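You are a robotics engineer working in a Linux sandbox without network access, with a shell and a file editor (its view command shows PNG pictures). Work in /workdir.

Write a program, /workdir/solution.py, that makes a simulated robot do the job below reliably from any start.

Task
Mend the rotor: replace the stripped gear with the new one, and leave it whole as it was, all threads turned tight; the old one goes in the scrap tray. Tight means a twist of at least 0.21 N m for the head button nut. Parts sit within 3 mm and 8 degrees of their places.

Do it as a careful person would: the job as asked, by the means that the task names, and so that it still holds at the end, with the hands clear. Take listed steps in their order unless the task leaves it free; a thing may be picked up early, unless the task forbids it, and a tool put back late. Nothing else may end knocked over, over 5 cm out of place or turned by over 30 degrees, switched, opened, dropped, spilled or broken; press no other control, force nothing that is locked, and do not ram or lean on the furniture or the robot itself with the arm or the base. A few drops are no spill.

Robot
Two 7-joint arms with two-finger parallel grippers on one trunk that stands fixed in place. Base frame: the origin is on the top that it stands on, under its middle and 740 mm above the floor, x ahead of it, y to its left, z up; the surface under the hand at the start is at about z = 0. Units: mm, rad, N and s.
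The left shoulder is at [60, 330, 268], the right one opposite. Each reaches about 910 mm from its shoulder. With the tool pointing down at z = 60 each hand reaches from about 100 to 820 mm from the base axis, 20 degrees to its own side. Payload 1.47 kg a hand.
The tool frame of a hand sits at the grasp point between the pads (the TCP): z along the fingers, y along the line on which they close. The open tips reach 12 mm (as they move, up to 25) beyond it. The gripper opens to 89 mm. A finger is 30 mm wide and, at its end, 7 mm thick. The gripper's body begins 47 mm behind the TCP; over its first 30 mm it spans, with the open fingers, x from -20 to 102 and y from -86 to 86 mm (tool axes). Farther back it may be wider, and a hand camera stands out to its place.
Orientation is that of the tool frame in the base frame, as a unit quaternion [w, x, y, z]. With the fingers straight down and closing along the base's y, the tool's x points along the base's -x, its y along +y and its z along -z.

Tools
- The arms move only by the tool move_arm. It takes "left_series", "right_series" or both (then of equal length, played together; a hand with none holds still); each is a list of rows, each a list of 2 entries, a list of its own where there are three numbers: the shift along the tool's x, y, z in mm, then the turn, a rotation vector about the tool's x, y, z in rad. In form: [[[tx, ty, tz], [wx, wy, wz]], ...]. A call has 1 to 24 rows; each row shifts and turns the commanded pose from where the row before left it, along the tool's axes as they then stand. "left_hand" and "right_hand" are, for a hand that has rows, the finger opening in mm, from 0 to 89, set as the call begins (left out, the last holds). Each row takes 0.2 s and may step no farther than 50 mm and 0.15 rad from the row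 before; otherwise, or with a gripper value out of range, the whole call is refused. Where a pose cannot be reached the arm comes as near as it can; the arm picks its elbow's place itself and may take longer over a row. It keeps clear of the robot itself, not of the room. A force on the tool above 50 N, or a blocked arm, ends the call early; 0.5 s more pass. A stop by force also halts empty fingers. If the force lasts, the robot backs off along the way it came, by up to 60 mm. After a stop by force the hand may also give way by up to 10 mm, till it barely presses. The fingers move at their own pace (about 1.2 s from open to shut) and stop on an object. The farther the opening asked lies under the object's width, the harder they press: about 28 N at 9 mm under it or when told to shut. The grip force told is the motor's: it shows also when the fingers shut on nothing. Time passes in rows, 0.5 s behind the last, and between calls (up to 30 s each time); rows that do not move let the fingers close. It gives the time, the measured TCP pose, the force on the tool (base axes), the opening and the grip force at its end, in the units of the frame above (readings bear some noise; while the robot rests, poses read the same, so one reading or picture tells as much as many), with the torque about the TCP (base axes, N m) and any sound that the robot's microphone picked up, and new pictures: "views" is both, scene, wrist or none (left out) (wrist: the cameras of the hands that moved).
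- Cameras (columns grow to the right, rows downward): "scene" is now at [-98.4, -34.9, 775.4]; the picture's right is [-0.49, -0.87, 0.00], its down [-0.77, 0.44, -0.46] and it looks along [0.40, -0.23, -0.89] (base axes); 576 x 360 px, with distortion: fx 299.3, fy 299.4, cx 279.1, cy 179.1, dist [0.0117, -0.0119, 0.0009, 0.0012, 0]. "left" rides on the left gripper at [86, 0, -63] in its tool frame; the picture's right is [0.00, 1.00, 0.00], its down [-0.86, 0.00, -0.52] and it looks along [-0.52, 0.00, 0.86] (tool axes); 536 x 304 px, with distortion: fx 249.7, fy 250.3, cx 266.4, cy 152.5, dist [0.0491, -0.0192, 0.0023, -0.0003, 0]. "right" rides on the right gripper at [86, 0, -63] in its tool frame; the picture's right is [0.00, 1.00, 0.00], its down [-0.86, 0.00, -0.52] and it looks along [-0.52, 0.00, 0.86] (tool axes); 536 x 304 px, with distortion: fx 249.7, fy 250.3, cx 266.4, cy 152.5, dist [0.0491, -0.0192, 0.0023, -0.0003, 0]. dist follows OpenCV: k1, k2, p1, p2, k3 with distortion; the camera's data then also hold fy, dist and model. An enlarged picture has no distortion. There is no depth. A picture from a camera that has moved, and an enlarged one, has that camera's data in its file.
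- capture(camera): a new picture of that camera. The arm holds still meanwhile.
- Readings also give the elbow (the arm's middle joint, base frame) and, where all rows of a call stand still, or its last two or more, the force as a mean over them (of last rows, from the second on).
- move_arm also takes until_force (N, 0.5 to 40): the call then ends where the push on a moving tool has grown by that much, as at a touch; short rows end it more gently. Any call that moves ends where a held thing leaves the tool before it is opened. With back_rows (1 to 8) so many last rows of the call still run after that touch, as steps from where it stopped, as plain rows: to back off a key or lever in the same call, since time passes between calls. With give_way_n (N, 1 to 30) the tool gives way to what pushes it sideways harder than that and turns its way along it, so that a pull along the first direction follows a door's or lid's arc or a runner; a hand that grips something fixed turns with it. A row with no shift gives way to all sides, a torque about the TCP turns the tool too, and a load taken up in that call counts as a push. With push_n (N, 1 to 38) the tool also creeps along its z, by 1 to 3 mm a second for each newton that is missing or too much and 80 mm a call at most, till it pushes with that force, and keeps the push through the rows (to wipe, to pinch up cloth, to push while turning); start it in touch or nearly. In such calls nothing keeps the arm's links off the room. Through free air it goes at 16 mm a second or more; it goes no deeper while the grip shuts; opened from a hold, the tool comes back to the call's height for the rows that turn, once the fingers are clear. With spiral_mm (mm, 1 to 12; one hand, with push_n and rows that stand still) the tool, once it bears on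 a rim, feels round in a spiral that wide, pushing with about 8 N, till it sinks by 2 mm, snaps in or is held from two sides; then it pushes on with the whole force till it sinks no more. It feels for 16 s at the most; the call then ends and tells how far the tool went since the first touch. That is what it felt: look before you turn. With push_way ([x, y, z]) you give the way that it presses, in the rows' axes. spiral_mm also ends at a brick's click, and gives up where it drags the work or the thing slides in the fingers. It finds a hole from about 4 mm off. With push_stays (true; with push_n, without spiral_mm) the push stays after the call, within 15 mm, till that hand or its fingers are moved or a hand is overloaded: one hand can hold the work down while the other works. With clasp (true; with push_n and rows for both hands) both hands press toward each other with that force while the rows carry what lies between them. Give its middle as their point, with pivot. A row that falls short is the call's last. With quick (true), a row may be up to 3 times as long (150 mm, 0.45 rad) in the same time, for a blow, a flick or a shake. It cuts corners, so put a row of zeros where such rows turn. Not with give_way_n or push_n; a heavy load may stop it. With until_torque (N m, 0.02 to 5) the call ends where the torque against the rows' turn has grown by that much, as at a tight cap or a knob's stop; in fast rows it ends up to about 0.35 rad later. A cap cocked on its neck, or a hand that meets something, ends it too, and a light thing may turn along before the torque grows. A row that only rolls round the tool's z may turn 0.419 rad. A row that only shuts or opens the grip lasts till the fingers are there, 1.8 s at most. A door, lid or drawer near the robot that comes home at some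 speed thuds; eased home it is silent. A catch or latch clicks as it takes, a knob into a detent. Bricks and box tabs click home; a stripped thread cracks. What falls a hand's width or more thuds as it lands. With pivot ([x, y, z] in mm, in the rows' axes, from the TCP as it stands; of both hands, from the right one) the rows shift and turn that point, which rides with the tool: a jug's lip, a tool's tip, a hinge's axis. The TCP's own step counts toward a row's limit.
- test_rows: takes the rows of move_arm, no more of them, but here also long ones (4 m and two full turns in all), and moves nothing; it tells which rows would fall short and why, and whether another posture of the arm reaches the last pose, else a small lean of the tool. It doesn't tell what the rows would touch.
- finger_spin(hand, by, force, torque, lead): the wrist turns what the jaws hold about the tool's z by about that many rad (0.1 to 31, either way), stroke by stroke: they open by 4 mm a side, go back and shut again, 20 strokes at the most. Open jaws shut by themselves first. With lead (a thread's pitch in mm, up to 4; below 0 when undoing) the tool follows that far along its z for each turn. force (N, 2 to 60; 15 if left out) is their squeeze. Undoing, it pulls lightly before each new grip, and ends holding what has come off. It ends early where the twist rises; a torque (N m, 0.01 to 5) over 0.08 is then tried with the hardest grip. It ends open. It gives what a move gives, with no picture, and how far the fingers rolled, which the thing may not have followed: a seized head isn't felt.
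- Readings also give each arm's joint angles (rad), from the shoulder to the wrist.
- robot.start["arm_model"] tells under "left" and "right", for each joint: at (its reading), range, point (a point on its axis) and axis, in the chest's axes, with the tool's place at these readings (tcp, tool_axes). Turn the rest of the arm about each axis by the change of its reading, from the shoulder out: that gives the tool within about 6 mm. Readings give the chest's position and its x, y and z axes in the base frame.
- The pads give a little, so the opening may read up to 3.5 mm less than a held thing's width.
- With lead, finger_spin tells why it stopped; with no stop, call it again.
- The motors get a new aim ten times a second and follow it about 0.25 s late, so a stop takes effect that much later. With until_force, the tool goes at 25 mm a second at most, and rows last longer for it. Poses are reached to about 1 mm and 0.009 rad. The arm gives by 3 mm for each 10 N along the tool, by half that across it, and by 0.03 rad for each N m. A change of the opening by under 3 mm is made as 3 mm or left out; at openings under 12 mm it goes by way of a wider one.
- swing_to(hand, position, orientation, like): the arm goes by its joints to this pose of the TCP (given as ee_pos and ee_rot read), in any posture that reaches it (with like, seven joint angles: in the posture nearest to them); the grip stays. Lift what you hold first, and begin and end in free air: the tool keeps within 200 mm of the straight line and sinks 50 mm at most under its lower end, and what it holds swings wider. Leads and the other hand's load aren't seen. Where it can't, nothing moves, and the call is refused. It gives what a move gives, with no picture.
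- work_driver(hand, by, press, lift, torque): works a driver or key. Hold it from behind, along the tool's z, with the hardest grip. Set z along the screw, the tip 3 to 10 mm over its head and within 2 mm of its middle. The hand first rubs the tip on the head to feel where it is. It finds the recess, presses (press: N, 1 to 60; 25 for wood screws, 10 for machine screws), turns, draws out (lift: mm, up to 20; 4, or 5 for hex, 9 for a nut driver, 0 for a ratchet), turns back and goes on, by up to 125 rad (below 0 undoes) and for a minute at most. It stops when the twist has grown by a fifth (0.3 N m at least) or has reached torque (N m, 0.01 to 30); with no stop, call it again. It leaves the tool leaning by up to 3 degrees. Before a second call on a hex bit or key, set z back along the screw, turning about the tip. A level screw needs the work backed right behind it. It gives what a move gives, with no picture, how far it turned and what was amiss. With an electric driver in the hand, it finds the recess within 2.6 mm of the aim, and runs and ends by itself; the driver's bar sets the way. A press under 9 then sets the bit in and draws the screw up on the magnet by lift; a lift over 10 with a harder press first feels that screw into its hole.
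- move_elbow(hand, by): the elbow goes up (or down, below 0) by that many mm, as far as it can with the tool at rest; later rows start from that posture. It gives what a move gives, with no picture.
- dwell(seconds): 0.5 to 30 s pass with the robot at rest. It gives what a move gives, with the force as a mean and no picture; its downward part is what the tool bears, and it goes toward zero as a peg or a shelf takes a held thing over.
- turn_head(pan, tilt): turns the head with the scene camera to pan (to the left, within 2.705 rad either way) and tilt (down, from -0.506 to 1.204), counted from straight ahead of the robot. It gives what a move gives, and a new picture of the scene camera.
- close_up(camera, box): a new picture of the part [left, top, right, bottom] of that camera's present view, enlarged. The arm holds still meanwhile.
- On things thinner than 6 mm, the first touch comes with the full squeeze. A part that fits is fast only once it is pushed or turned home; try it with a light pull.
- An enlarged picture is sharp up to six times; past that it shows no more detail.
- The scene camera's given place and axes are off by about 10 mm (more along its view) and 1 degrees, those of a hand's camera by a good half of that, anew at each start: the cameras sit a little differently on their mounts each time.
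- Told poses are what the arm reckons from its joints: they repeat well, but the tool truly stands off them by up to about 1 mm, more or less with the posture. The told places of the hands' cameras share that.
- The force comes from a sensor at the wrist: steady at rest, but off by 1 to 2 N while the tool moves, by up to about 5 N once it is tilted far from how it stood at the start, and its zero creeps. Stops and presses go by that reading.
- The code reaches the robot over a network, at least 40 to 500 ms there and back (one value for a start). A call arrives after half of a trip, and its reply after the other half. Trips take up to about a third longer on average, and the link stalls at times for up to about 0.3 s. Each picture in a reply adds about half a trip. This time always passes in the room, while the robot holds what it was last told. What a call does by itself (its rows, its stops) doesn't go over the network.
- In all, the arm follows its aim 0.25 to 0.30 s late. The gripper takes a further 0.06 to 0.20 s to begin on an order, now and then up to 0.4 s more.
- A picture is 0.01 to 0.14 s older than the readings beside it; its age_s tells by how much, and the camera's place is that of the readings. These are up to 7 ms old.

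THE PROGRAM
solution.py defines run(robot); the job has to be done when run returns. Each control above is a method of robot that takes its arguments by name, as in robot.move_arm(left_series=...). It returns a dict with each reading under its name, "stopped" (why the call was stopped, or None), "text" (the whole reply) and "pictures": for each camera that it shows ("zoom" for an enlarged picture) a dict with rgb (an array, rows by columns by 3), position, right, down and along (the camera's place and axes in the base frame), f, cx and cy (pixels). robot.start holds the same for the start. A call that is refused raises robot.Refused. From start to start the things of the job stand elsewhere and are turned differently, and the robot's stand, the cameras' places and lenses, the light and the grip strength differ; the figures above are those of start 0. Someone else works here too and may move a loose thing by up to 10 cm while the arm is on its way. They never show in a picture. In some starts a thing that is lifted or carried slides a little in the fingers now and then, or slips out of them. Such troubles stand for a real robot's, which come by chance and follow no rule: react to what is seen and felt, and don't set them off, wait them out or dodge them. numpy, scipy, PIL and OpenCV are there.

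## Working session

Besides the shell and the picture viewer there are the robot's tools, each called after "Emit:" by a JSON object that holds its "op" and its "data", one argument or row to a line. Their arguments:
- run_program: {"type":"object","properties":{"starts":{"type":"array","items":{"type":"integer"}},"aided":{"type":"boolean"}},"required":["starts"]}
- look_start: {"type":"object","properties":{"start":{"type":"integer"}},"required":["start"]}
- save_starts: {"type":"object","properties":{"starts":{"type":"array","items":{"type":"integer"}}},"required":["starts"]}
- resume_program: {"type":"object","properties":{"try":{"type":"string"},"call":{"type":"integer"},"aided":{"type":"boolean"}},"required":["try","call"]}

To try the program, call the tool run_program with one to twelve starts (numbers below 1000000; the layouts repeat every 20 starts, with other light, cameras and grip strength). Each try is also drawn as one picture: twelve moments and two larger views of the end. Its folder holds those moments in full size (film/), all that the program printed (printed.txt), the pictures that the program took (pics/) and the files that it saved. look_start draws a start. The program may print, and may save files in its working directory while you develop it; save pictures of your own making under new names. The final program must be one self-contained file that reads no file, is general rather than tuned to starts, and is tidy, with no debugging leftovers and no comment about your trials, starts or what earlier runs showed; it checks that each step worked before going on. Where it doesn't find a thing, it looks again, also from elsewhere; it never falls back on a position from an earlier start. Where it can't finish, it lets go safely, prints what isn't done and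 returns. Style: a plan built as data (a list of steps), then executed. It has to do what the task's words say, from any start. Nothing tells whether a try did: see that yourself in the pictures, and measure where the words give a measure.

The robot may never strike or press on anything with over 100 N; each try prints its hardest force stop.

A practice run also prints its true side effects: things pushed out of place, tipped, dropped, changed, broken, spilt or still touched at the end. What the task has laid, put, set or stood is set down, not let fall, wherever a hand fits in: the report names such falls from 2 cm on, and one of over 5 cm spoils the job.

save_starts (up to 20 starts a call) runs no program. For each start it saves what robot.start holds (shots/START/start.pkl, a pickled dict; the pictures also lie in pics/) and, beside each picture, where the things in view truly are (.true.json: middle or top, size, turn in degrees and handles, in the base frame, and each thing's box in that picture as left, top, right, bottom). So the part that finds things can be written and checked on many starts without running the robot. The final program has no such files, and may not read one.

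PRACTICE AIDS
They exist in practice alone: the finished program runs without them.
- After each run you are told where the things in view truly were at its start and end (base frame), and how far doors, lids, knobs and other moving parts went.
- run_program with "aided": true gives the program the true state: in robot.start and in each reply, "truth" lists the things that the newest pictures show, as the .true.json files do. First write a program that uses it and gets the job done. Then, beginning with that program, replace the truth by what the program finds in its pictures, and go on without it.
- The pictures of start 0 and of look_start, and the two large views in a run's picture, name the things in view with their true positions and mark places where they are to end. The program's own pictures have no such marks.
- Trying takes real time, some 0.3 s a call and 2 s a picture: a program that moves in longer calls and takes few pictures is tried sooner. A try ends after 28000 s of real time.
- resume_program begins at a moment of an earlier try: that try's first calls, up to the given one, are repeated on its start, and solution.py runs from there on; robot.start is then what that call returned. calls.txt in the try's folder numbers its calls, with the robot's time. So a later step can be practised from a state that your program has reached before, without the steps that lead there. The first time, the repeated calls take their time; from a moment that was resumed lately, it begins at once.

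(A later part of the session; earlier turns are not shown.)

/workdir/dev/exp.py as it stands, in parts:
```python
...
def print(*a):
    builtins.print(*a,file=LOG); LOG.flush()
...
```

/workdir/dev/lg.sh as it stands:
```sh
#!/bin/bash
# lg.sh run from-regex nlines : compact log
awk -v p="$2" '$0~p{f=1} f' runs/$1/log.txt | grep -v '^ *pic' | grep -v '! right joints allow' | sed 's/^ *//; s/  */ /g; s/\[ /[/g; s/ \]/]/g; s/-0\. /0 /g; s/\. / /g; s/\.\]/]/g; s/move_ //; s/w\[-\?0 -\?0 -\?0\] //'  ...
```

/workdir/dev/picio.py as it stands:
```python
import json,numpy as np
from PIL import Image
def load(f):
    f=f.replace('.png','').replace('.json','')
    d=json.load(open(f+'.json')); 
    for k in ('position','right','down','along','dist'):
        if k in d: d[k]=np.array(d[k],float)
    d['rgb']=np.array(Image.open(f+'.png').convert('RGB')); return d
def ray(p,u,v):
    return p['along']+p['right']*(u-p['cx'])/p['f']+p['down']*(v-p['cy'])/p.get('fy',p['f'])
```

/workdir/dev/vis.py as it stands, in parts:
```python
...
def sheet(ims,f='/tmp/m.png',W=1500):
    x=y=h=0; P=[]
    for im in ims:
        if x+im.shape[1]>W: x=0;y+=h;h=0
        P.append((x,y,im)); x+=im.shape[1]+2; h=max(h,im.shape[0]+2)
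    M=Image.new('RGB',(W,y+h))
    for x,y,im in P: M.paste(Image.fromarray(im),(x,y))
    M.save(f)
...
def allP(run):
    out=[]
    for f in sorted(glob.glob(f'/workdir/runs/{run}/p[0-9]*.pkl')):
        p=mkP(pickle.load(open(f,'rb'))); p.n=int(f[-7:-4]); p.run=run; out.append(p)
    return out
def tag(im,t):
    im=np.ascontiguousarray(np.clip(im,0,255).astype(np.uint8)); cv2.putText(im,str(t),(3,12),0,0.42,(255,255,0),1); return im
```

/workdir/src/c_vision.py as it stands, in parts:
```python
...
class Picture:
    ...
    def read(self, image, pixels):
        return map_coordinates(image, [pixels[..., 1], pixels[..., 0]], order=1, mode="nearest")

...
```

Emit:
{"op": "run_program", "data": {
  "starts": [1,2,3,4,5,6,7,8,9,10,11,12],
  "aided": true
}}

```text
start 1: the program ran to its end; ended at 304 s after 164 calls; force stops 0; side effects: rm collar is still touched; picture: runs/016_start1/film.png
truly, at the start (base frame, mm): mast stand middle [301.0, -149.0, 88.0], turned -146.0 degrees; tail drive gear middle [301.0, -149.0, 39.0], turned -146.0 degrees; new gear middle [131.0, 58.0, 18.0], turned 106.0 degrees; bearing bridge middle [308.0, -159.0, 96.0], turned -146.0 degrees; swashplate middle [308.0, -159.0, 105.0], turned -146.0 degrees; swash driver middle [301.0, -149.0, 124.0], turned -146.0 degrees; rotor hub middle [301.0, -149.0, 145.0], turned -146.0 degrees; head button nut middle [301.0, -149.0, 163.0], turned -146.0 degrees; stripped gear middle [301.0, -149.0, 54.0], turned -146.0 degrees; rotor leaflet middle [548.0, -120.0, 133.0], turned -92.0 degrees; grey kit board middle [286.0, -141.0, 11.0], turned -90.0 degrees; scrap tray middle [314.0, -401.0, 22.0], turned -90.0 degrees
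truly, at the end (base frame, mm): mast stand middle [301.0, -149.0, 88.0], turned -146.0 degrees; tail drive gear middle [301.0, -149.0, 39.0], turned -146.0 degrees; new gear middle [131.0, 58.0, 18.0], turned 106.0 degrees; shaft collar middle [260.0, 181.0, 216.0], turned -178.0 degrees; bearing bridge middle [277.0, -32.0, 26.0], turned -150.0 degrees; swashplate middle [300.0, 75.0, 21.0], turned 150.0 degrees; swash driver middle [329.0, 140.0, 16.0], turned -105.0 degrees; rotor hub middle [383.0, 86.0, 19.0], turned -105.0 degrees; head button nut middle [377.0, 194.0, 17.0], turned -91.0 degrees; stripped gear middle [301.0, -149.0, 54.0], turned -146.0 degrees; scrap top [314.0, -401.0, 13.0], turned -90.0 degrees; grey kit board middle [285.0, -141.0, 11.0], turned -90.0 degrees; rotor leaflet middle [548.0, -120.0, 133.0], turned -92.0 degrees
Stopped at set_aside ['collar']: a place is out of reach.
t 303.6 calls 164 pics 17

start 2: the program ran to its end; ended at 312 s after 163 calls; force stops 0; side effects: rm collar is still touched; picture: runs/016_start2/film.png
truly, at the start (base frame, mm): mast stand middle [270.0, -166.0, 88.0], turned -87.0 degrees; tail drive gear middle [270.0, -166.0, 39.0], turned -87.0 degrees; new gear middle [171.0, -7.0, 20.0], turned -94.0 degrees; bearing bridge middle [282.0, -165.0, 96.0], turned -87.0 degrees; swashplate middle [282.0, -165.0, 105.0], turned -87.0 degrees; swash driver middle [270.0, -166.0, 124.0], turned -87.0 degrees; rotor hub middle [270.0, -166.0, 145.0], turned -87.0 degrees; head button nut middle [270.0, -166.0, 163.0], turned -87.0 degrees; stripped gear middle [270.0, -166.0, 54.0], turned -87.0 degrees; scrap top [320.0, -400.0, 13.0], turned -90.0 degrees; rotor leaflet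 middle [554.0, -130.0, 133.0], turned -91.0 degrees; scrap tray middle [320.0, -400.0, 22.0], turned -90.0 degrees; grey kit board middle [290.0, -140.0, 11.0], turned -90.0 degrees
truly, at the end (base frame, mm): mast stand middle [270.0, -166.0, 88.0], turned -87.0 degrees; tail drive gear middle [270.0, -166.0, 39.0], turned -87.0 degrees; new gear middle [171.0, -7.0, 20.0], turned -94.0 degrees; shaft collar middle [281.0, 160.0, 216.0], turned -31.0 degrees; bearing bridge middle [308.0, -7.0, 26.0], turned -135.0 degrees; swashplate middle [392.0, -37.0, 21.0], turned -30.0 degrees; swash driver middle [337.0, 140.0, 16.0], turned -165.0 degrees; rotor hub middle [391.0, 86.0, 19.0], turned -90.0 degrees; head button nut middle [385.0, 194.0, 17.0], turned -33.0 degrees; stripped gear middle [270.0, -166.0, 54.0], turned -87.0 degrees; scrap top [320.0, -400.0, 13.0], turned -90.0 degrees; grey kit board middle [290.0, -140.0, 11.0], turned -90.0 degrees; rotor leaflet middle [554.0, -130.0, 133.0], turned -91.0 degrees
Stopped at set_aside ['collar']: a place is out of reach.
t 311.6 calls 163 pics 17

start 3: the program ran to its end; ended at 279 s after 164 calls; force stops 0; side effects: rm collar is still touched; picture: runs/016_start3/film.png
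truly, at the start (base frame, mm): mast stand middle [268.0, -181.0, 88.0], turned -75.0 degrees; tail drive gear middle [268.0, -181.0, 39.0], turned -75.0 degrees; new gear middle [154.0, 25.0, 20.0], turned 33.0 degrees; bearing bridge middle [280.0, -177.0, 96.0], turned -75.0 degrees; swashplate middle [279.0, -178.0, 105.0], turned -75.0 degrees; swash driver middle [268.0, -181.0, 124.0], turned -75.0 degrees; rotor hub middle [268.0, -181.0, 145.0], turned -75.0 degrees; head button nut middle [268.0, -181.0, 163.0], turned -75.0 degrees; stripped gear middle [268.0, -181.0, 54.0], turned -75.0 degrees; scrap top [320.0, -400.0, 13.0], turned -90.0 degrees; rotor leaflet middle [555.0, -123.0, 133.0], turned -91.0 degrees; grey kit board middle [290.0, -140.0, 11.0], turned -90.0 degrees; scrap tray middle [320.0, -400.0, 22.0], turned -90.0 degrees
truly, at the end (base frame, mm): mast stand middle [268.0, -181.0, 88.0], turned -75.0 degrees; tail drive gear middle [268.0, -181.0, 39.0], turned -75.0 degrees; new gear middle [154.0, 25.0, 20.0], turned 33.0 degrees; shaft collar middle [264.0, 175.0, 215.0], turned -5.0 degrees; bearing bridge middle [378.0, -61.0, 26.0], turned -75.0 degrees; swashplate middle [327.0, 71.0, 21.0], turned -46.0 degrees; swash driver middle [324.0, 134.0, 16.0], turned -120.0 degrees; rotor hub middle [390.0, 86.0, 19.0], turned -90.0 degrees; head button nut middle [384.0, 194.0, 17.0], turned -28.0 degrees; stripped gear middle [268.0, -181.0, 54.0], turned -75.0 degrees; scrap top [320.0, -400.0, 13.0], turned -90.0 degrees; grey kit board middle [290.0, -140.0, 11.0], turned -90.0 degrees; rotor leaflet middle [555.0, -123.0, 133.0], turned -91.0 degrees
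Stopped at set_aside ['collar']: a place is out of reach.
t 279.3 calls 164 pics 17

start 4: the program ran to its end; ended at 794 s after 460 calls; force stops 0; side effects: none; picture: runs/016_start4/film.png
truly, at the start (base frame, mm): mast stand middle [270.0, -135.0, 88.0], turned -94.0 degrees; tail drive gear middle [270.0, -135.0, 39.0], turned -94.0 degrees; new gear middle [168.0, 109.0, 20.0], turned -160.0 degrees; bearing bridge middle [282.0, -135.0, 96.0], turned -94.0 degrees; swashplate middle [282.0, -135.0, 105.0], turned -94.0 degrees; swash driver middle [270.0, -135.0, 124.0], turned -94.0 degrees; rotor hub middle [270.0, -135.0, 145.0], turned -94.0 degrees; head button nut middle [270.0, -135.0, 163.0], turned -94.0 degrees; stripped gear middle [270.0, -135.0, 54.0], turned -94.0 degrees; scrap top [320.0, -350.0, 13.0], turned -90.0 degrees; rotor leaflet middle [556.0, -68.0, 133.0], turned -88.0 degrees; grey kit board middle [290.0, -90.0, 11.0], turned -90.0 degrees; scrap tray middle [320.0, -350.0, 22.0], turned -90.0 degrees
truly, at the end (base frame, mm): mast stand middle [270.0, -134.0, 88.0], turned -94.0 degrees; tail drive gear middle [270.0, -135.0, 39.0], turned -93.0 degrees; new gear middle [270.0, -135.0, 54.0], turned 147.0 degrees; shaft collar middle [270.0, -135.0, 72.0], turned -93.0 degrees; bearing bridge middle [283.0, -136.0, 96.0], turned -94.0 degrees; swashplate middle [282.0, -135.0, 105.0], turned -94.0 degrees; swash driver middle [270.0, -134.0, 124.0], turned -94.0 degrees; rotor hub middle [270.0, -135.0, 145.0], turned -94.0 degrees; head button nut middle [270.0, -134.0, 163.0], turned 6.0 degrees; stripped gear middle [319.0, -350.0, 24.0], turned -135.0 degrees; scrap top [320.0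, -350.0, 13.0], turned -90.0 degrees; scrap tray middle [320.0, -350.0, 22.0], turned -90.0 degrees; grey kit board middle [290.0, -90.0, 11.0], turned -90.0 degrees; rotor leaflet middle [556.0, -68.0, 133.0], turned -88.0 degrees; field tray middle [95.0, 580.0, 15.0], turned 0.0 degrees
The nut is tight: 0.32 N m.
Stopped at inspect []: not seen in its place: swashplate, old gear.
t 793.4 calls 460 pics 60

start 5: the program ran to its end; ended at 386 s after 187 calls; force stops 0; side effects: rm gear old was dropped, not set down; picture: runs/016_start5/film.png
truly, at the start (base frame, mm): mast stand middle [271.0, -179.0, 88.0], turned -74.0 degrees; tail drive gear middle [271.0, -179.0, 39.0], turned -74.0 degrees; new gear middle [149.0, 24.0, 20.0], turned 99.0 degrees; bearing bridge middle [283.0, -175.0, 96.0], turned -74.0 degrees; swashplate middle [282.0, -175.0, 105.0], turned -74.0 degrees; swash driver middle [271.0, -179.0, 124.0], turned -74.0 degrees; rotor hub middle [271.0, -179.0, 145.0], turned -74.0 degrees; head button nut middle [271.0, -179.0, 163.0], turned -74.0 degrees; stripped gear middle [271.0, -179.0, 54.0], turned -74.0 degrees; scrap top [315.0, -402.0, 13.0], turned -89.0 degrees; scrap tray middle [315.0, -402.0, 22.0], turned -89.0 degrees; rotor leaflet middle [544.0, -122.0, 133.0], turned -91.0 degrees; grey kit board middle [280.0, -143.0, 11.0], turned -89.0 degrees
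truly, at the end (base frame, mm): mast stand middle [271.0, -179.0, 88.0], turned -74.0 degrees; tail drive gear middle [271.0, -179.0, 39.0], turned -74.0 degrees; new gear middle [149.0, 23.0, 20.0], turned 99.0 degrees; shaft collar middle [258.0, 176.0, 16.0], turned -46.0 degrees; bearing bridge middle [372.0, -60.0, 26.0], turned -75.0 degrees; swashplate middle [320.0, 118.0, 21.0], turned -45.0 degrees; swash driver middle [324.0, 188.0, 16.0], turned -165.0 degrees; rotor hub middle [382.0, 86.0, 19.0], turned -90.0 degrees; head button nut middle [378.0, 193.0, 17.0], turned -40.0 degrees; stripped gear middle [271.0, -179.0, 54.0], turned -73.0 degrees; scrap top [315.0, -402.0, 13.0], turned -89.0 degrees; scrap tray middle [315.0, -402.0, 22.0], turned -89.0 degrees; grey kit board middle [280.0, -143.0, 11.0], turned -89.0 degrees; rotor leaflet middle [544.0, -122.0, 133.0], turned -91.0 degrees; field tray middle [95.0, 530.0, 15.0], turned 0.0 degrees
Stopped at scrap ['old gear']: the old gear has slipped from the fingers.
t 385.9 calls 187 pics 20

start 6: the program ran to its end; ended at 235 s after 135 calls; force stops 0; side effects: none; picture: runs/016_start6/film.png
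truly, at the start (base frame, mm): mast stand middle [304.0, -150.0, 88.0], turned -94.0 degrees; tail drive gear middle [304.0, -150.0, 39.0], turned -94.0 degrees; new gear middle [144.0, 58.0, 19.0], turned 94.0 degrees; bearing bridge middle [316.0, -151.0, 96.0], turned -94.0 degrees; swashplate middle [316.0, -151.0, 105.0], turned -94.0 degrees; swash driver middle [304.0, -150.0, 124.0], turned -94.0 degrees; rotor hub middle [304.0, -150.0, 145.0], turned -94.0 degrees; head button nut middle [304.0, -150.0, 163.0], turned -94.0 degrees; stripped gear middle [304.0, -150.0, 54.0], turned -94.0 degrees; scrap top [320.0, -400.0, 13.0], turned -90.0 degrees; scrap tray middle [320.0, -400.0, 22.0], turned -90.0 degrees; grey kit board middle [290.0, -140.0, 11.0], turned -90.0 degrees; rotor leaflet middle [554.0, -221.0, 133.0], turned -88.0 degrees
truly, at the end (base frame, mm): mast stand middle [304.0, -150.0, 88.0], turned -94.0 degrees; tail drive gear middle [304.0, -150.0, 39.0], turned -94.0 degrees; new gear middle [144.0, 58.0, 19.0], turned 94.0 degrees; bearing bridge middle [316.0, -151.0, 96.0], turned -94.0 degrees; swashplate middle [316.0, -151.0, 105.0], turned -95.0 degrees; swash driver middle [323.0, 136.0, 16.0], turned -120.0 degrees; rotor hub middle [390.0, 87.0, 19.0], turned -90.0 degrees; head button nut middle [384.0, 194.0, 17.0], turned -39.0 degrees; stripped gear middle [304.0, -150.0, 54.0], turned -94.0 degrees; scrap top [320.0, -400.0, 13.0], turned -90.0 degrees; grey kit board middle [290.0, -140.0, 11.0], turned -90.0 degrees; rotor leaflet middle [554.0, -221.0, 133.0], turned -88.0 degrees
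Stopped at set_aside ['swashplate']: the swashplate has slipped from the fingers.
t 234.8 calls 135 pics 13

start 7: the program ran to its end; ended at 340 s after 204 calls; force stops 0; side effects: none; picture: runs/016_start7/film.png
truly, at the start (base frame, mm): mast stand middle [299.0, -160.0, 88.0], turned -128.0 degrees; tail drive gear middle [299.0, -160.0, 39.0], turned -128.0 degrees; new gear middle [139.0, 61.0, 19.0], turned 12.0 degrees; bearing bridge middle [308.0, -168.0, 96.0], turned -128.0 degrees; swashplate middle [308.0, -167.0, 105.0], turned -128.0 degrees; swash driver middle [299.0, -160.0, 124.0], turned -128.0 degrees; rotor hub middle [299.0, -160.0, 145.0], turned -128.0 degrees; head button nut middle [299.0, -160.0, 163.0], turned -128.0 degrees; stripped gear middle [299.0, -160.0, 54.0], turned -128.0 degrees; scrap top [314.0, -419.0, 13.0], turned -90.0 degrees; rotor leaflet middle [540.0, -159.0, 133.0], turned -91.0 degrees; grey kit board middle [284.0, -159.0, 11.0], turned -90.0 degrees
truly, at the end (base frame, mm): mast stand middle [299.0, -160.0, 88.0], turned -128.0 degrees; tail drive gear middle [299.0, -160.0, 39.0], turned -128.0 degrees; new gear middle [139.0, 61.0, 19.0], turned 12.0 degrees; shaft collar middle [312.0, 57.0, 16.0], turned 28.0 degrees; bearing bridge middle [259.0, 107.0, 26.0], turned -105.0 degrees; swashplate middle [384.0, -42.0, 21.0], turned -30.0 degrees; swash driver middle [324.0, 122.0, 16.0], turned -105.0 degrees; rotor hub middle [378.0, 69.0, 19.0], turned -105.0 degrees; head button nut middle [379.0, 176.0, 17.0], turned -70.0 degrees; stripped gear middle [313.0, -419.0, 24.0], turned -135.0 degrees; grey kit board middle [284.0, -159.0, 11.0], turned -90.0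 degrees
Stopped at mount ['new gear']: a place is out of reach.
t 339.6 calls 204 pics 23

start 8: the program ran to its end; ended at 684 s after 452 calls; force stops 0; side effects: none; picture: runs/016_start8/film.png
truly, at the start (base frame, mm): mast stand middle [259.0, -170.0, 88.0], turned -98.0 degrees; tail drive gear middle [259.0, -170.0, 39.0], turned -98.0 degrees; new gear middle [147.0, 46.0, 20.0], turned 144.0 degrees; bearing bridge middle [271.0, -172.0, 96.0], turned -98.0 degrees; swashplate middle [271.0, -171.0, 105.0], turned -98.0 degrees; swash driver middle [259.0, -170.0, 124.0], turned -98.0 degrees; rotor hub middle [259.0, -170.0, 145.0], turned -98.0 degrees; head button nut middle [259.0, -170.0, 163.0], turned -98.0 degrees; stripped gear middle [259.0, -170.0, 54.0], turned -98.0 degrees; scrap top [320.0, -400.0, 13.0], turned -90.0 degrees; rotor leaflet middle [544.0, -51.0, 133.0], turned -89.0 degrees; scrap tray middle [320.0, -400.0, 22.0], turned -90.0 degrees; grey kit board middle [290.0, -140.0, 11.0], turned -90.0 degrees
truly, at the end (base frame, mm): mast stand middle [259.0, -170.0, 88.0], turned -98.0 degrees; tail drive gear middle [259.0, -170.0, 39.0], turned -98.0 degrees; new gear middle [259.0, -169.0, 54.0], turned 82.0 degrees; shaft collar middle [258.0, -169.0, 72.0], turned -97.0 degrees; bearing bridge middle [271.0, -171.0, 96.0], turned -98.0 degrees; swashplate middle [271.0, -172.0, 105.0], turned -98.0 degrees; swash driver middle [259.0, -170.0, 124.0], turned -97.0 degrees; rotor hub middle [258.0, -169.0, 145.0], turned -98.0 degrees; head button nut middle [259.0, -170.0, 163.0], turned -2.0 degrees; stripped gear middle [319.0, -400.0, 24.0], turned -135.0 degrees; scrap top [320.0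, -400.0, 13.0], turned -90.0 degrees; scrap tray middle [320.0, -400.0, 22.0], turned -90.0 degrees; grey kit board middle [290.0, -140.0, 11.0], turned -90.0 degrees; rotor leaflet middle [544.0, -51.0, 133.0], turned -89.0 degrees
The nut is tight: 0.31 N m.
Stopped at inspect []: not seen in its place: swashplate.
t 684.3 calls 452 pics 60

start 9: the program ran to its end; ended at 591 s after 324 calls; force stops 0; side effects: rm board is still touched; picture: runs/016_start9/film.png
truly, at the start (base frame, mm): mast stand middle [294.0, -157.0, 88.0], turned -76.0 degrees; tail drive gear middle [294.0, -157.0, 39.0], turned -76.0 degrees; new gear middle [144.0, 51.0, 20.0], turned -123.0 degrees; bearing bridge middle [306.0, -154.0, 96.0], turned -76.0 degrees; swashplate middle [305.0, -154.0, 105.0], turned -76.0 degrees; swash driver middle [294.0, -157.0, 124.0], turned -76.0 degrees; rotor hub middle [294.0, -157.0, 145.0], turned -76.0 degrees; head button nut middle [294.0, -157.0, 163.0], turned -76.0 degrees; stripped gear middle [294.0, -157.0, 54.0], turned -76.0 degrees; scrap top [311.0, -402.0, 13.0], turned -90.0 degrees; scrap tray middle [311.0, -402.0, 22.0], turned -90.0 degrees; rotor leaflet middle [550.0, -193.0, 133.0], turned -90.0 degrees
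truly, at the end (base frame, mm): mast stand middle [293.0, -158.0, 88.0], turned -76.0 degrees; tail drive gear middle [293.0, -158.0, 39.0], turned -76.0 degrees; new gear middle [293.0, -158.0, 54.0], turned 170.0 degrees; bearing bridge middle [305.0, -155.0, 96.0], turned -76.0 degrees; swashplate middle [305.0, -155.0, 105.0], turned -75.0 degrees; swash driver middle [322.0, 164.0, 16.0], turned -116.0 degrees; rotor hub middle [378.0, 81.0, 19.0], turned -105.0 degrees; head button nut middle [379.0, 189.0, 17.0], turned -18.0 degrees; stripped gear middle [311.0, -402.0, 24.0], turned -135.0 degrees; scrap top [311.0, -402.0, 13.0], turned -90.0 degrees; grey kit board middle [282.0, -142.0, 11.0], turned -90.0 degrees; rotor leaflet middle [550.0, -193.0, 133.0], turned -90.0 degrees
not sitting right new gear
not sitting right collar
not sitting right swashplate
Stopped at mount ['driver']: the fingers met something beside the driver.
t 591.3 calls 324 pics 46

start 10: the program ran to its end; ended at 695 s after 453 calls; force stops 0; side effects: none; picture: runs/016_start10/film.png
truly, at the start (base frame, mm): mast stand middle [255.0, -191.0, 88.0], turned -67.0 degrees; tail drive gear middle [255.0, -191.0, 39.0], turned -67.0 degrees; new gear middle [148.0, 47.0, 20.0], turned -170.0 degrees; bearing bridge middle [266.0, -186.0, 96.0], turned -67.0 degrees; swashplate middle [266.0, -186.0, 105.0], turned -67.0 degrees; swash driver middle [255.0, -191.0, 124.0], turned -67.0 degrees; rotor hub middle [255.0, -191.0, 145.0], turned -67.0 degrees; head button nut middle [255.0, -191.0, 163.0], turned -67.0 degrees; stripped gear middle [255.0, -191.0, 54.0], turned -67.0 degrees; scrap top [320.0, -400.0, 13.0], turned -90.0 degrees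; rotor leaflet middle [558.0, -115.0, 133.0], turned -86.0 degrees; scrap tray middle [320.0, -400.0, 22.0], turned -90.0 degrees; grey kit board middle [290.0, -140.0, 11.0], turned -90.0 degrees
truly, at the end (base frame, mm): mast stand middle [254.0, -191.0, 88.0], turned -67.0 degrees; tail drive gear middle [254.0, -190.0, 39.0], turned -67.0 degrees; new gear middle [255.0, -190.0, 54.0], turned 173.0 degrees; bearing bridge middle [266.0, -185.0, 96.0], turned -67.0 degrees; swashplate middle [266.0, -186.0, 105.0], turned -67.0 degrees; swash driver middle [255.0, -191.0, 124.0], turned -67.0 degrees; rotor hub middle [255.0, -190.0, 145.0], turned -68.0 degrees; head button nut middle [254.0, -191.0, 163.0], turned 35.0 degrees; stripped gear middle [320.0, -399.0, 24.0], turned -135.0 degrees; scrap top [320.0, -400.0, 13.0], turned -90.0 degrees; scrap tray middle [320.0, -400.0, 22.0], turned -90.0 degrees; grey kit board middle [290.0, -140.0, 11.0], turned -90.0 degrees; rotor leaflet middle [558.0, -115.0, 133.0], turned -86.0 degrees
The nut is tight: 0.30 N m.
The rotor is mended.
t 694.5 calls 453 pics 60

start 11: the program ran to its end; ended at 286 s after 148 calls; force stops 0; side effects: none; picture: runs/016_start11/film.png
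truly, at the start (base frame, mm): mast stand middle [305.0, -140.0, 88.0], turned -85.0 degrees; tail drive gear middle [305.0, -140.0, 39.0], turned -85.0 degrees; new gear middle [140.0, 61.0, 19.0], turned 170.0 degrees; bearing bridge middle [317.0, -139.0, 96.0], turned -85.0 degrees; swashplate middle [317.0, -139.0, 105.0], turned -85.0 degrees; swash driver middle [305.0, -140.0, 124.0], turned -85.0 degrees; rotor hub middle [305.0, -140.0, 145.0], turned -85.0 degrees; head button nut middle [305.0, -140.0, 163.0], turned -85.0 degrees; stripped gear middle [305.0, -140.0, 54.0], turned -85.0 degrees; scrap top [320.0, -400.0, 13.0], turned -90.0 degrees; scrap tray middle [320.0, -400.0, 22.0], turned -90.0 degrees; rotor leaflet middle [557.0, -134.0, 133.0], turned -90.0 degrees; grey kit board middle [290.0, -140.0, 11.0], turned -90.0 degrees
truly, at the end (base frame, mm): mast stand middle [305.0, -140.0, 88.0], turned -85.0 degrees; tail drive gear middle [305.0, -140.0, 39.0], turned -85.0 degrees; new gear middle [140.0, 61.0, 19.0], turned 170.0 degrees; bearing bridge middle [317.0, -139.0, 96.0], turned -85.0 degrees; swashplate middle [329.0, 80.0, 21.0], turned -60.0 degrees; swash driver middle [335.0, 141.0, 16.0], turned -106.0 degrees; rotor hub middle [389.0, 85.0, 19.0], turned -105.0 degrees; head button nut middle [391.0, 195.0, 17.0], turned -16.0 degrees; stripped gear middle [305.0, -140.0, 54.0], turned -85.0 degrees; scrap top [320.0, -400.0, 13.0], turned -90.0 degrees; grey kit board middle [290.0, -140.0, 11.0], turned -90.0 degrees; rotor leaflet middle [557.0, -134.0, 133.0], turned -90.0 degrees
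Stopped at set_aside ['bridge']: the bridge has slipped from the fingers.
t 285.9 calls 148 pics 15

start 12: the program ran to its end; ended at 712 s after 450 calls; force stops 0; side effects: none; picture: runs/016_start12/film.png
truly, at the start (base frame, mm): mast stand middle [293.0, -144.0, 88.0], turned -91.0 degrees; tail drive gear middle [293.0, -144.0, 39.0], turned -91.0 degrees; new gear middle [142.0, -69.0, 19.0], turned -117.0 degrees; bearing bridge middle [305.0, -144.0, 96.0], turned -91.0 degrees; swashplate middle [305.0, -144.0, 105.0], turned -91.0 degrees; swash driver middle [293.0, -144.0, 124.0], turned -91.0 degrees; rotor hub middle [293.0, -144.0, 145.0], turned -91.0 degrees; head button nut middle [293.0, -144.0, 163.0], turned -91.0 degrees; stripped gear middle [293.0, -144.0, 54.0], turned -91.0 degrees; scrap top [320.0, -400.0, 13.0], turned -90.0 degrees; scrap tray middle [320.0, -400.0, 22.0], turned -90.0 degrees; rotor leaflet middle [549.0, -136.0, 133.0], turned -91.0 degrees; grey kit board middle [290.0, -140.0, 11.0], turned -90.0 degrees
truly, at the end (base frame, mm): mast stand middle [293.0, -144.0, 88.0], turned -91.0 degrees; tail drive gear middle [293.0, -144.0, 39.0], turned -91.0 degrees; new gear middle [293.0, -144.0, 54.0], turned -151.0 degrees; bearing bridge middle [305.0, -144.0, 96.0], turned -91.0 degrees; swashplate middle [305.0, -144.0, 105.0], turned -90.0 degrees; swash driver middle [293.0, -144.0, 124.0], turned -91.0 degrees; rotor hub middle [293.0, -144.0, 145.0], turned -91.0 degrees; head button nut middle [293.0, -144.0, 163.0], turned 11.0 degrees; stripped gear middle [320.0, -399.0, 24.0], turned -135.0 degrees; scrap top [320.0, -400.0, 13.0], turned -90.0 degrees; scrap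 tray middle [320.0, -400.0, 22.0], turned -90.0 degrees; rotor leaflet middle [549.0, -136.0, 133.0], turned -91.0 degrees; grey kit board middle [290.0, -140.0, 11.0], turned -90.0 degrees
The nut is tight: 0.32 N m.
The rotor is mended.
t 711.9 calls 450 pics 60
```

```bash
cd /workdir; for s in 5:"> take_off old" 6:"> take_off swash" 11:"> take_off bridge"; do echo "== $s"; dev/lg.sh 016_start${s%%:*} "${s#*:}" 60 330 | sed -n '/> reach_down/,/> set_down/p' | tail -n +4; done; echo; tail -8 runs/016_start7/log.txt | cut -c1-300
```

```text
== 5:> take_off old
#180 t369.0 n1 d[10.6 0 17] {'until_force': 5} p[276.7, -177.5, 81.6] F[0.7, 0.4, 0.6] Mz0.02 gap42.0/0.0 q7 0.339 
#181 t372.2 n8 d[0 0 0] {'give_way_n': 2, 'right_hand': 17.0} p[277.0, -177.2, 81.7] F[0.8, 1.0, 0.7] Mz0.01 gap27.9/27.7 q7 0.339 
> draw_off
#182 t378.5 n3 d[-69.3 0.4 -111.2] {'until_force': 9} p[276.8, -177.8, 213.2] F[1.0, 0.6, -0.6] Mz0.02 gap27.9/28.1 q7 0.527 
~ old gear [271 -180 174 -74] tilt 0
< draw_off held old gear [270.6 -179.2 174.1 -73.4 0.2] err [-0.4 0.8 0.1] 0.0
< take_off held old gear [270.6 -179.2 174.1 -73.4 0.2] err [-0.4 0.8 0.1] 0.0
> set_down [314.6 -402.6 13 -135 0]
== 6:> take_off swash
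#131 t225.2 n8 d[0 0 0] {'give_way_n': 2, 'right_hand': 34.0} p[303.7, -150.3, 124.0] F[-0.2, 0.4, 0.4] Mz0.0 gap43.9/25.0 q7 0.939 
> draw_off
#132 t228.3 n2 d[0 0 -81] {'until_force': 9} p[303.2, -150.7, 191.7] F[-0.3, 0.5, 0.1] Mz0.0 gap34.0/0.1 q7 0.939 STOP stopped in row 2 (right hand): the held thing left the tool; the commanded pose is now the measured one
< draw_off held swashplate [303.3 -150.5 160.6 -94 0.2] err [-0.7 -0.6 67.6] 1.0
< take_off held swashplate [303.3 -150.5 160.6 -94 0.2] err [-0.7 -0.6 67.6] 1.0
> free_spot swashplate
> best_grasp new gear
< best_grasp [144.1 57.7 8.7 -24.7 0] held swashplate [303.3 -150.5 160.6 -94 0.2] err [-0.7 -0.6 67.6] 1.0
< free_spot [324 56 9 -45 0] held swashplate [303.3 -150.5 160.6 -94 0.2] err [-0.7 -0.6 67.6] 1.0
> set_down [324 56 9 -45 0]
== 11:> take_off bridge
#143 t275.3 n8 d[0 0 0] {'give_way_n': 2, 'right_hand': 20.0} p[302.4, -105.0, 105.5] F[-0.1, 0.9, 0.0] Mz0.02 gap29.9/26.3 q7 -0.635 
> draw_off
#144 t277.7 n3 d[-0.5 -0.3 -95] {'until_force': 9} p[302.1, -105.2, 148.7] F[-0.7, 0.4, -0.1] Mz0.0 gap20.2/0.1 q7 -0.613 STOP stopped in row 2 (right hand): the held thing left the tool; the commanded pose is now the measured one
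< draw_off held bridge [304.8 -139.9 122 -85.9 0.2] err [0.3 0.2 43] -0.9
< take_off held bridge [304.8 -139.9 122 -85.9 0.2] err [0.3 0.2 43] -0.9
> free_spot bridge
> best_grasp new gear
< best_grasp [142.4 62.7 8.7 -8.9 0] held bridge [304.8 -139.9 122 -85.9 0.2] err [0.3 0.2 43] -0.9
< free_spot [258 122 9 -105 0] held bridge [304.8 -139.9 122 -85.9 0.2] err [0.3 0.2 43] -0.9
> set_down [258 122 9 -105 0]

  #202 t337.6 move_ n10 d[-18.9   3.9   3.4] w[-0.06 -0.83  0.49] {'right_hand': 42.0} p[133.7, 67.7, 240.9] F[0.6, -1.5, -0.2] Mz-0.01 gap42.1/0.1 q7 -0.185  
  #203 t338.8 move_ n4 d[ 82.8 -23.  120.4] w[0. 0. 0.]  p[133.9, 67.4, 153.9] F[0.3, -1.2, -0.5] Mz0.01 gap42.1/0.1 q7 -0.154  
        ! right hand out of reach, approached as far as the arm can: row 3 (row 3: the arm would meet the other arm; short by 25.0 mm and 0.0 rad)
  #204 t339.6 move_ n2 d[33.8 -9.5 49.4] w[-0. -0. -0.]  p[133.8, 67.4, 154.3] F[0.3, -1.3, -0.5] Mz0.02 gap42.1/0.1 q7 -0.154  
        ! right hand out of reach, approached as far as the arm can: row 1 (row 1: the arm would meet the other arm; short by 30.0 mm and 0.0 rad)
  RAISED Trouble('a place is out of reach')
 RAISED Trouble('a place is out of reach')
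END t 339.6
```

```bash
cd /workdir; dev/lg.sh 016_start9 "> mount new gear" 400 200 | grep -v '^#' | grep -v '^> \(spot\|best\|over\|rotor\|let\|check\|reach\|still\|sits\|locate\|pick\|slide\)' | grep -v '^< \(spot\|best\|over\|rotor\|let\)' | grep -v '^fit [0-9]*s/1p agree 0.[0-2]' | grep -v '^~.* \(2[01][0-9]\|29\|17[0-9]\) ' | cut -c1-150; tail -9 runs/016_start9/log.txt | cut -c1-200; grep -c . runs/016_start*/log.txt | head -0
```

```text
> mount new gear
fit 9s/1p agree 0.90 d[0.8 0.6 0.8] w[0 0 -1.3] -> [143.9 50.9 9.8 57.2 0]
fit 9s/2p agree 0.85 d[-0.3 -0.8 -1.8] w[-0.5 0.7 -0] -> [144.4 50.2 7.9 57.2 0.8]
< locate [144.4 50.2 7.9 57.2 0] err [0.4 -0.8 -1.1] 0.2
fit 9s/1p agree 0.86 d[1.6 1 0.6] w[0 0 -0.1] -> [144.5 52.1 8.5 57.1 0]
< still_there True [144.4 50.2 7.9 57.2 0] err [0.4 -0.8 -1.1] 0.2
~ new gear [145 51 28 -123] tilt 0
< pick_up held new gear [144.9 50.7 27.3 -3 0] err [-0.1 -0.3 -0.7] -0.0
fit 6s/1p agree 1.00 d[-0.1 0.8 -0.1] -> [294.7 -157.1 8.2 -75.6 0]
fit 9s/1p agree 0.46 d[3.3 0 -3.8] w[0 -1.6 -0] -> [304 -154.5 241.9 14.4 146.5]
< check_hold ([304 -154.5 241.9 14.4 146.5],0.46) held new gear [293.8 -157.1 201.2 -75.7 0.3] err [-1.2 -0.1 0.2] -6.7
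~ new gear [294 -157 133 171] tilt 1
! the right tool went since the first touch: [-1.4, -1.1, -46.4]
~ new gear [294 -157 85 170] tilt 3
~ new gear [294 -157 76 170] tilt 2
! the right tool went since the first touch: [0.3, 0.1, -34.4]
~ new gear [294 -157 41 170] tilt 2
< slide_on held new gear [292.6 -157.3 42.2 -76 1.5] err [-1.4 -0.3 1.2] -6.0
~ new gear [294 -157 43 171] tilt 0
< sits_right False 
> mount collar
fit 1s/1p agree 0.56 d[-1.2 0.6 -0.3] w[0 0 -1.8] -> [300.8 20.6 8.7 -1.8 0]
fit 1s/1p agree 0.56 d[1.1 -0.5 -0] -> [300.8 20.7 9 44.8 0]
< locate [300.8 20.7 9 44.8 0] err [0.8 0.7 -0] -0.0
fit 1s/1p agree 0.90 d[-0.3 -0.2 -1.5] w[0 0 0.1] -> [300.7 20.4 7.4 44.9 0]
< still_there True [300.8 20.7 9 44.8 0] err [0.8 0.7 -0] -0.0
< pick_up held collar [300.9 20.5 28.7 44.8 0] err [-0.1 -0.5 -0.3] 0.0
fit 15s/1p agree 0.53 d[0.6 0.3 0] w[0 0 0.2] -> [294.5 -157.8 8.3 -75.4 0]
fit 1s/1p agree 0.86 d[0.2 0 1.6] w[0 1.5 0] -> [298.9 -155.6 238.5 14.5 149.4]
< check_hold ([298.9 -155.6 238.5 14.5 149.4],0.86) held collar [293.7 -156.9 208.8 -75.6 0.1] err [-0.3 0.1 -0.2] 0.0
~ collar [294 -157 65 -75] tilt 0
< slide_on held collar [293.8 -157.2 64.6 -75.5 0.4] err [-0.2 -0.2 -0.4] 0.0
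fit 1s/1p agree 0.79 d[0 0 -2.6] -> [294 -157.3 61.7 -75.6 0]
< sits_right False 
> mount bridge
fit 6s/1p agree 0.92 d[1.3 -0.6 -0.8] w[0 0 2.4] -> [257.3 108.8 8.2 -90.2 0]
fit 6s/1p agree 0.77 d[0.9 0.7 -0.8] w[0 0 -1.9] -> [257.3 108.9 8.2 89.8 0]
fit 6s/1p agree 0.45 d[-8.4 1 -1.3] w[0 0 -1.8] -> [257.3 121.6 7.7 89.8 0]
fit 6s/1p agree 0.90 d[-0.3 0.4 -0.1] -> [257.5 109 8.9 -90.2 0]
< locate [257.5 109 8.9 -90.2 0] err [1 0 -0.1] -0.2
~ driver [322 150 9 -118] tilt 0
~ driver [321 164 9 -116] tilt 0
fit 6s/1p agree 0.84 d[-0.5 -0.1 0.3] -> [257.4 109.5 9.2 -90.3 0]
< still_there True [257.5 109 8.9 -90.2 0] err [1 0 -0.1] -0.2
~ bridge [258.5 109 9 -90] tilt 0
< pick_up held bridge [258.2 109.1 28.6 -90.3 0.2] err [-0.3 0.1 -0.4] -0.3
fit 16s/1p agree 0.54 d[0.4 0 0] w[0 0 0.1] -> [294.1 -157.7 8.3 -75.5 0]
fit 6s/1p agree 0.72 d[-0.2 0.1 1.3] w[0 -2 -0] -> [285.1 -123 238 104.4 178.1]
< check_hold ([285.1 -123 238 104.4 178.1],0.72) held bridge [293.9 -156.7 212.3 -75.6 0.3] err [0 0.3 0.3] 0.4
~ bridge [293.9 -157 125 -76] tilt 1
! the right tool went since the first touch: [-1.0, 0.8, -1.0]
~ bridge [292.9 -158 79 -76] tilt 0
< slide_on held bridge [291.6 -156.3 77.6 -78.2 0.6] err [-1.3 1.7 -1.4] -2.2
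fit 6s/1p agree 0.93 d[0.2 -0.9 0.1] w[0 0 -0.4] -> [293.2 -157.8 78.4 -76 0]
< sits_right True 
> mount swashplate
fit 5s/1p agree 0.87 d[-1.1 -0.7 0.5] w[0 0 -0.1] -> [378.9 -40.7 9.5 -0.1 0]
fit 5s/1p agree 0.86 d[0.4 -0.8 0.1] -> [378.8 -40.8 9.1 -30.1 0]
< locate [378.8 -40.8 9.1 -30.1 0] err [-0.2 -0.4 0.1] -0.1
fit 5s/1p agree 0.82 d[0.2 0.4 0.5] -> [379.2 -40.6 9.6 -30 0]
< still_there True [378.8 -40.8 9.1 -30.1 0] err [-0.2 -0.4 0.1] -0.1
~ swashplate [379 -40.4 30 -30] tilt 0
< pick_up held swashplate [378.8 -40.8 29.7 -29.9 0] err [-0.2 -0.4 -0.3] 0.1
fit 22s/1p agree 0.44 d[0.6 -0.1 -0] w[0 0 -0.2] -> [294 -157.9 8.3 -75.8 0]
fit 5s/1p agree 0.75 d[-1.2 0.2 0.4] w[0 -0.2 -0] -> [292.2 -158 238.9 14.5 179.6]
< check_hold ([292.2 -158 238.9 14.5 179.6],0.75) held swashplate [293.7 -157.5 209.7 -75.5 0.3] err [-0.6 -0.6 -0.3] 0.5
~ swashplate [294.4 -157.9 132 -76] tilt 2
! the right tool went since the first touch: [-0.6, -0.1, -21.8]
~ swashplate [293.4 -157.9 92 -76] tilt 1
< slide_on held swashplate [292.4 -158 93.1 -75.4 0.1] err [-1 -0.1 1.1] 0.6
fit 5s/1p agree 0.77 d[0.4 -0.3 2.8] -> [293.8 -157.8 95.1 -75.6 0]
< sits_right False 
> mount driver
fit 3s/1p agree 0.61 d[0.4 0 -0.2] w[0 0 -4.8] -> [322.1 164.3 8.8 63.3 0]
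fit 3s/1p agree 0.69 d[-0.1 -0.3 -0.8] w[0 0 -4.5] -> [322.3 163.7 8.2 63.7 0]
fit 3s/2p agree 0.66 d[0.2 -0.4 0.6] w[-1.4 -1.9 -0.3] -> [321.8 163.7 8.8 -116.6 2.3]
< locate [321.8 163.7 8.8 -116.6 0] err [-0.2 -0.3 -0.2] -0.6
fit 3s/1p agree 0.73 d[-1.4 0.1 -0.3] -> [322.5 164.9 8.4 -116.6 0]
< still_there True [321.8 163.7 8.8 -116.6 0] err [-0.2 -0.3 -0.2] -0.6
RAISED Trouble('the fingers met something beside the driver')
RAISED Trouble('the fingers met something beside the driver')
RAISED Trouble('the fingers met something beside the driver')
END t 591.3
      fit 3s/1p agree 0.73 d[-1.4  0.1 -0.3] w[0. 0. 0.] -> [ 322.5  164.9    8.4 -116.6    0. ]
  < still_there True [ 321.8  163.7    8.8 -116.6    0. ] err [-0.2 -0.3 -0.2] -0.6
  > reach_down driver [321.8 163.7  36.3  63.4 180. ]
   #323 t589.5 move_ n1 d[ 0. -0. 25.] w[ 0. -0. -0.]  p[321.7, 163.7, 56.3] F[-0.5, -0.3, -0.4] Mz-0.02 gap46.0/0.1 q7 0.003  
   #324 t591.3 move_ n1 d[ 0.  0. 20.] w[-0.  0. -0.] {'until_force': 5} p[321.7, 163.9, 44.4] F[-0.5, -0.9, 0.8] Mz-0.02 gap46.0/0.1 q7 0.005  STOP stopped in row 1 (right hand): the force on the too
   RAISED Trouble('the fingers met something beside the driver')
  RAISED Trouble('the fingers met something beside the driver')
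 RAISED Trouble('the fingers met something beside the driver')
END t 591.3
```

```bash
cd /workdir; dev/lg.sh 016_start5 "#182 " 14 330 | tail -9; dev/lg.sh 016_start9 "> slide_on new gear" 32 230 | grep -v '^[<>]\|close_up\|^fit' | sed 's/STOP stopped in row//' | cut -c1-170 | tail -15; grep -h 'move_L' runs/016_start7/log.txt | cut -c1-150; cat > /tmp/v2.py <<'EOF'
exec(open('/workdir/dev/vis.py').read())
ims=[np.array(Image.open(sorted(glob.glob('/workdir/runs/016_start7/film/*'))[k]).convert('RGB').resize((576,360))) for k in (-2,-1)]
ps=allP('016_start9'); ims+= [tag(p.rgb,p.n) for p in ps[-1:]]
ps4=allP('016_start4'); ims+= [tag(p.rgb,p.n) for p in ps4[-1:]]
sheet(ims,W=1200)
print(sorted(glob.glob('/workdir/runs/016_start7/film/*')))
EOF
python3 /tmp/v2.py; dev/lg.sh 016_start4 "> spot old gear" 6
```

```text
#183 t379.7 n1 d[-14.4 0.1 -23.2] p[277.0, -178.3, 240.5] F[1.2, 0.3, 0.1] Mz0.0 gap27.9/0.2 q7 0.557 
~ old gear [271 -178 139 -74] tilt 3
#184 t380.6 n1 d[0 -0.3 0] p[276.5, -177.8, 240.0] F[1.3, 0.3, 0.0] Mz-0.02 gap17.2/0.1 q7 0.557 STOP stopped in row 1 (right hand): the held thing left the tool; the commanded pose is now the measured one
~ old gear [271 -179 43 -73] tilt 0
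#185 t383.1 n8 d[67.4 207.9 -41.3] w[0.57 0 0.91] p[319.7, -408.1, 240.0] F[1.6, 1.4, 0.1] Mz0.16 gap17.2/0.1 q7 0.906 
#186 t384.3 n1 d[-0.2 0 -0] p[319.1, -407.5, 239.8] F[1.6, 1.6, -0.5] Mz0.18 gap17.2/0.0 q7 0.906 
#187 t385.9 n3 d[70.3 -0.4 112.8] p[318.7, -407.3, 107.2] F[1.0, 1.5, -0.3] Mz0.14 gap17.2/0.1 q7 0.843 
> check_hold
RAISED Trouble('the old gear has slipped from the fingers')
~ new gear [295 -157 201 170] tilt 1
#222 t399.5 n1 d[15.7 0 25] p[299.8, -155.3, 210.9] F[0.1, 0.4, -1.2] Mz0.05 gap26.0/25.5 q7 0.288 
~ new gear [295 -156 171 170] tilt 1
#223 t402.2 n3 d[70.3 0 111.7] {'until_force': 4} p[298.9, -156.1, 172.2] F[-1.2, -1.3, -2.0] Mz0.06 gap26.0/25.3 q7 0.248  2 (right hand): the force on the tool changed 
~ new gear [294 -157 133 171] tilt 1
#224 t411.4 n4 d[0 0 0] {'push_n': 4, 'spiral_mm': 2} p[297.8, -156.9, 126.0] F[-0.9, 0.2, 2.2] Mz0.06 gap26.0/25.5 q7 0.192 
! the right tool went since the first touch: [-1.4, -1.1, -46.4]
~ new gear [294 -157 85 170] tilt 3
#225 t412.9 n2 d[24.1 0.9 40.9] {'until_force': 4} p[297.8, -156.8, 116.7] F[0.3, 1.1, -2.0] Mz0.05 gap26.0/25.4 q7 0.178  1 (right hand): the force on the tool changed b
~ new gear [294 -157 76 170] tilt 2
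#226 t421.4 n4 d[0 0 0] {'push_n': 4, 'spiral_mm': 2} p[298.0, -156.8, 81.5] F[0.0, 0.5, -0.1] Mz0.06 gap26.0/25.9 q7 0.106  4 (right hand): it sank and bears again, or i
! the right tool went since the first touch: [0.3, 0.1, -34.4]
~ new gear [294 -157 41 170] tilt 2
#227 t422.8 n1 d[0 0 0] {'right_hand': 42.0} p[298.0, -156.8, 81.5] F[-0.2, 0.5, -0.6] Mz0.05 gap42.4/0.1 q7 0.106 
~ new gear [294 -157 43 171] tilt 0
 #1 t1.4 move_L n1 d[ 0.   0.  -1.2] w[0. 0. 0.]  p[391.3, -16.5, 400.0] F[-0.2, -0.2, -0.1] Mz0.0 gap88.8/0.0 q7 -2.332  
 #2 t4.7 move_L n13 d[-249.7  447.1  -20. ] w[-0.    0.   -1.64]  p[248.8, 540.7, 419.8] F[0.0, -0.3, 0.1] Mz0.0 gap88.8/0.2 q7 -1.868  
 #3 t5.5 move_L n1 d[-0.  -0.3 -0. ] w[-0.  0. -0.]  p[249.5, 539.9, 419.5] F[0.2, -0.4, -0.5] Mz0.01 gap88.8/0.1 q7 -1.864  
['/workdir/runs/016_start7/film/00_0s.png', '/workdir/runs/016_start7/film/01_18s.png', '/workdir/runs/016_start7/film/02_48s.png', '/workdir/runs/016_start7/film/03_66s.png', '/workdir/runs/016_start7/film/04_86s.png', '/workdir/runs/016_start7/film/05_110s.png', '/workdir/runs/016_start7/film/06_132s.png', '/workdir/runs/016_start7/film/07_165s.png', '/workdir/runs/016_start7/film/08_194s.png', '/workdir/runs/016_start7/film/09_231s.png', '/workdir/runs/016_start7/film/10_294s.png', '/workdir/runs/016_start7/film/11_340s.png']
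> spot old gear
fit 2s/1p agree 0.39 d[2.8 0.2 3.3] w[0 0 0.4] -> [320.8 -349.8 12.3 0.4 0]
RAISED Trouble('not seen in its place: swashplate, old gear')
END t 793.4
```

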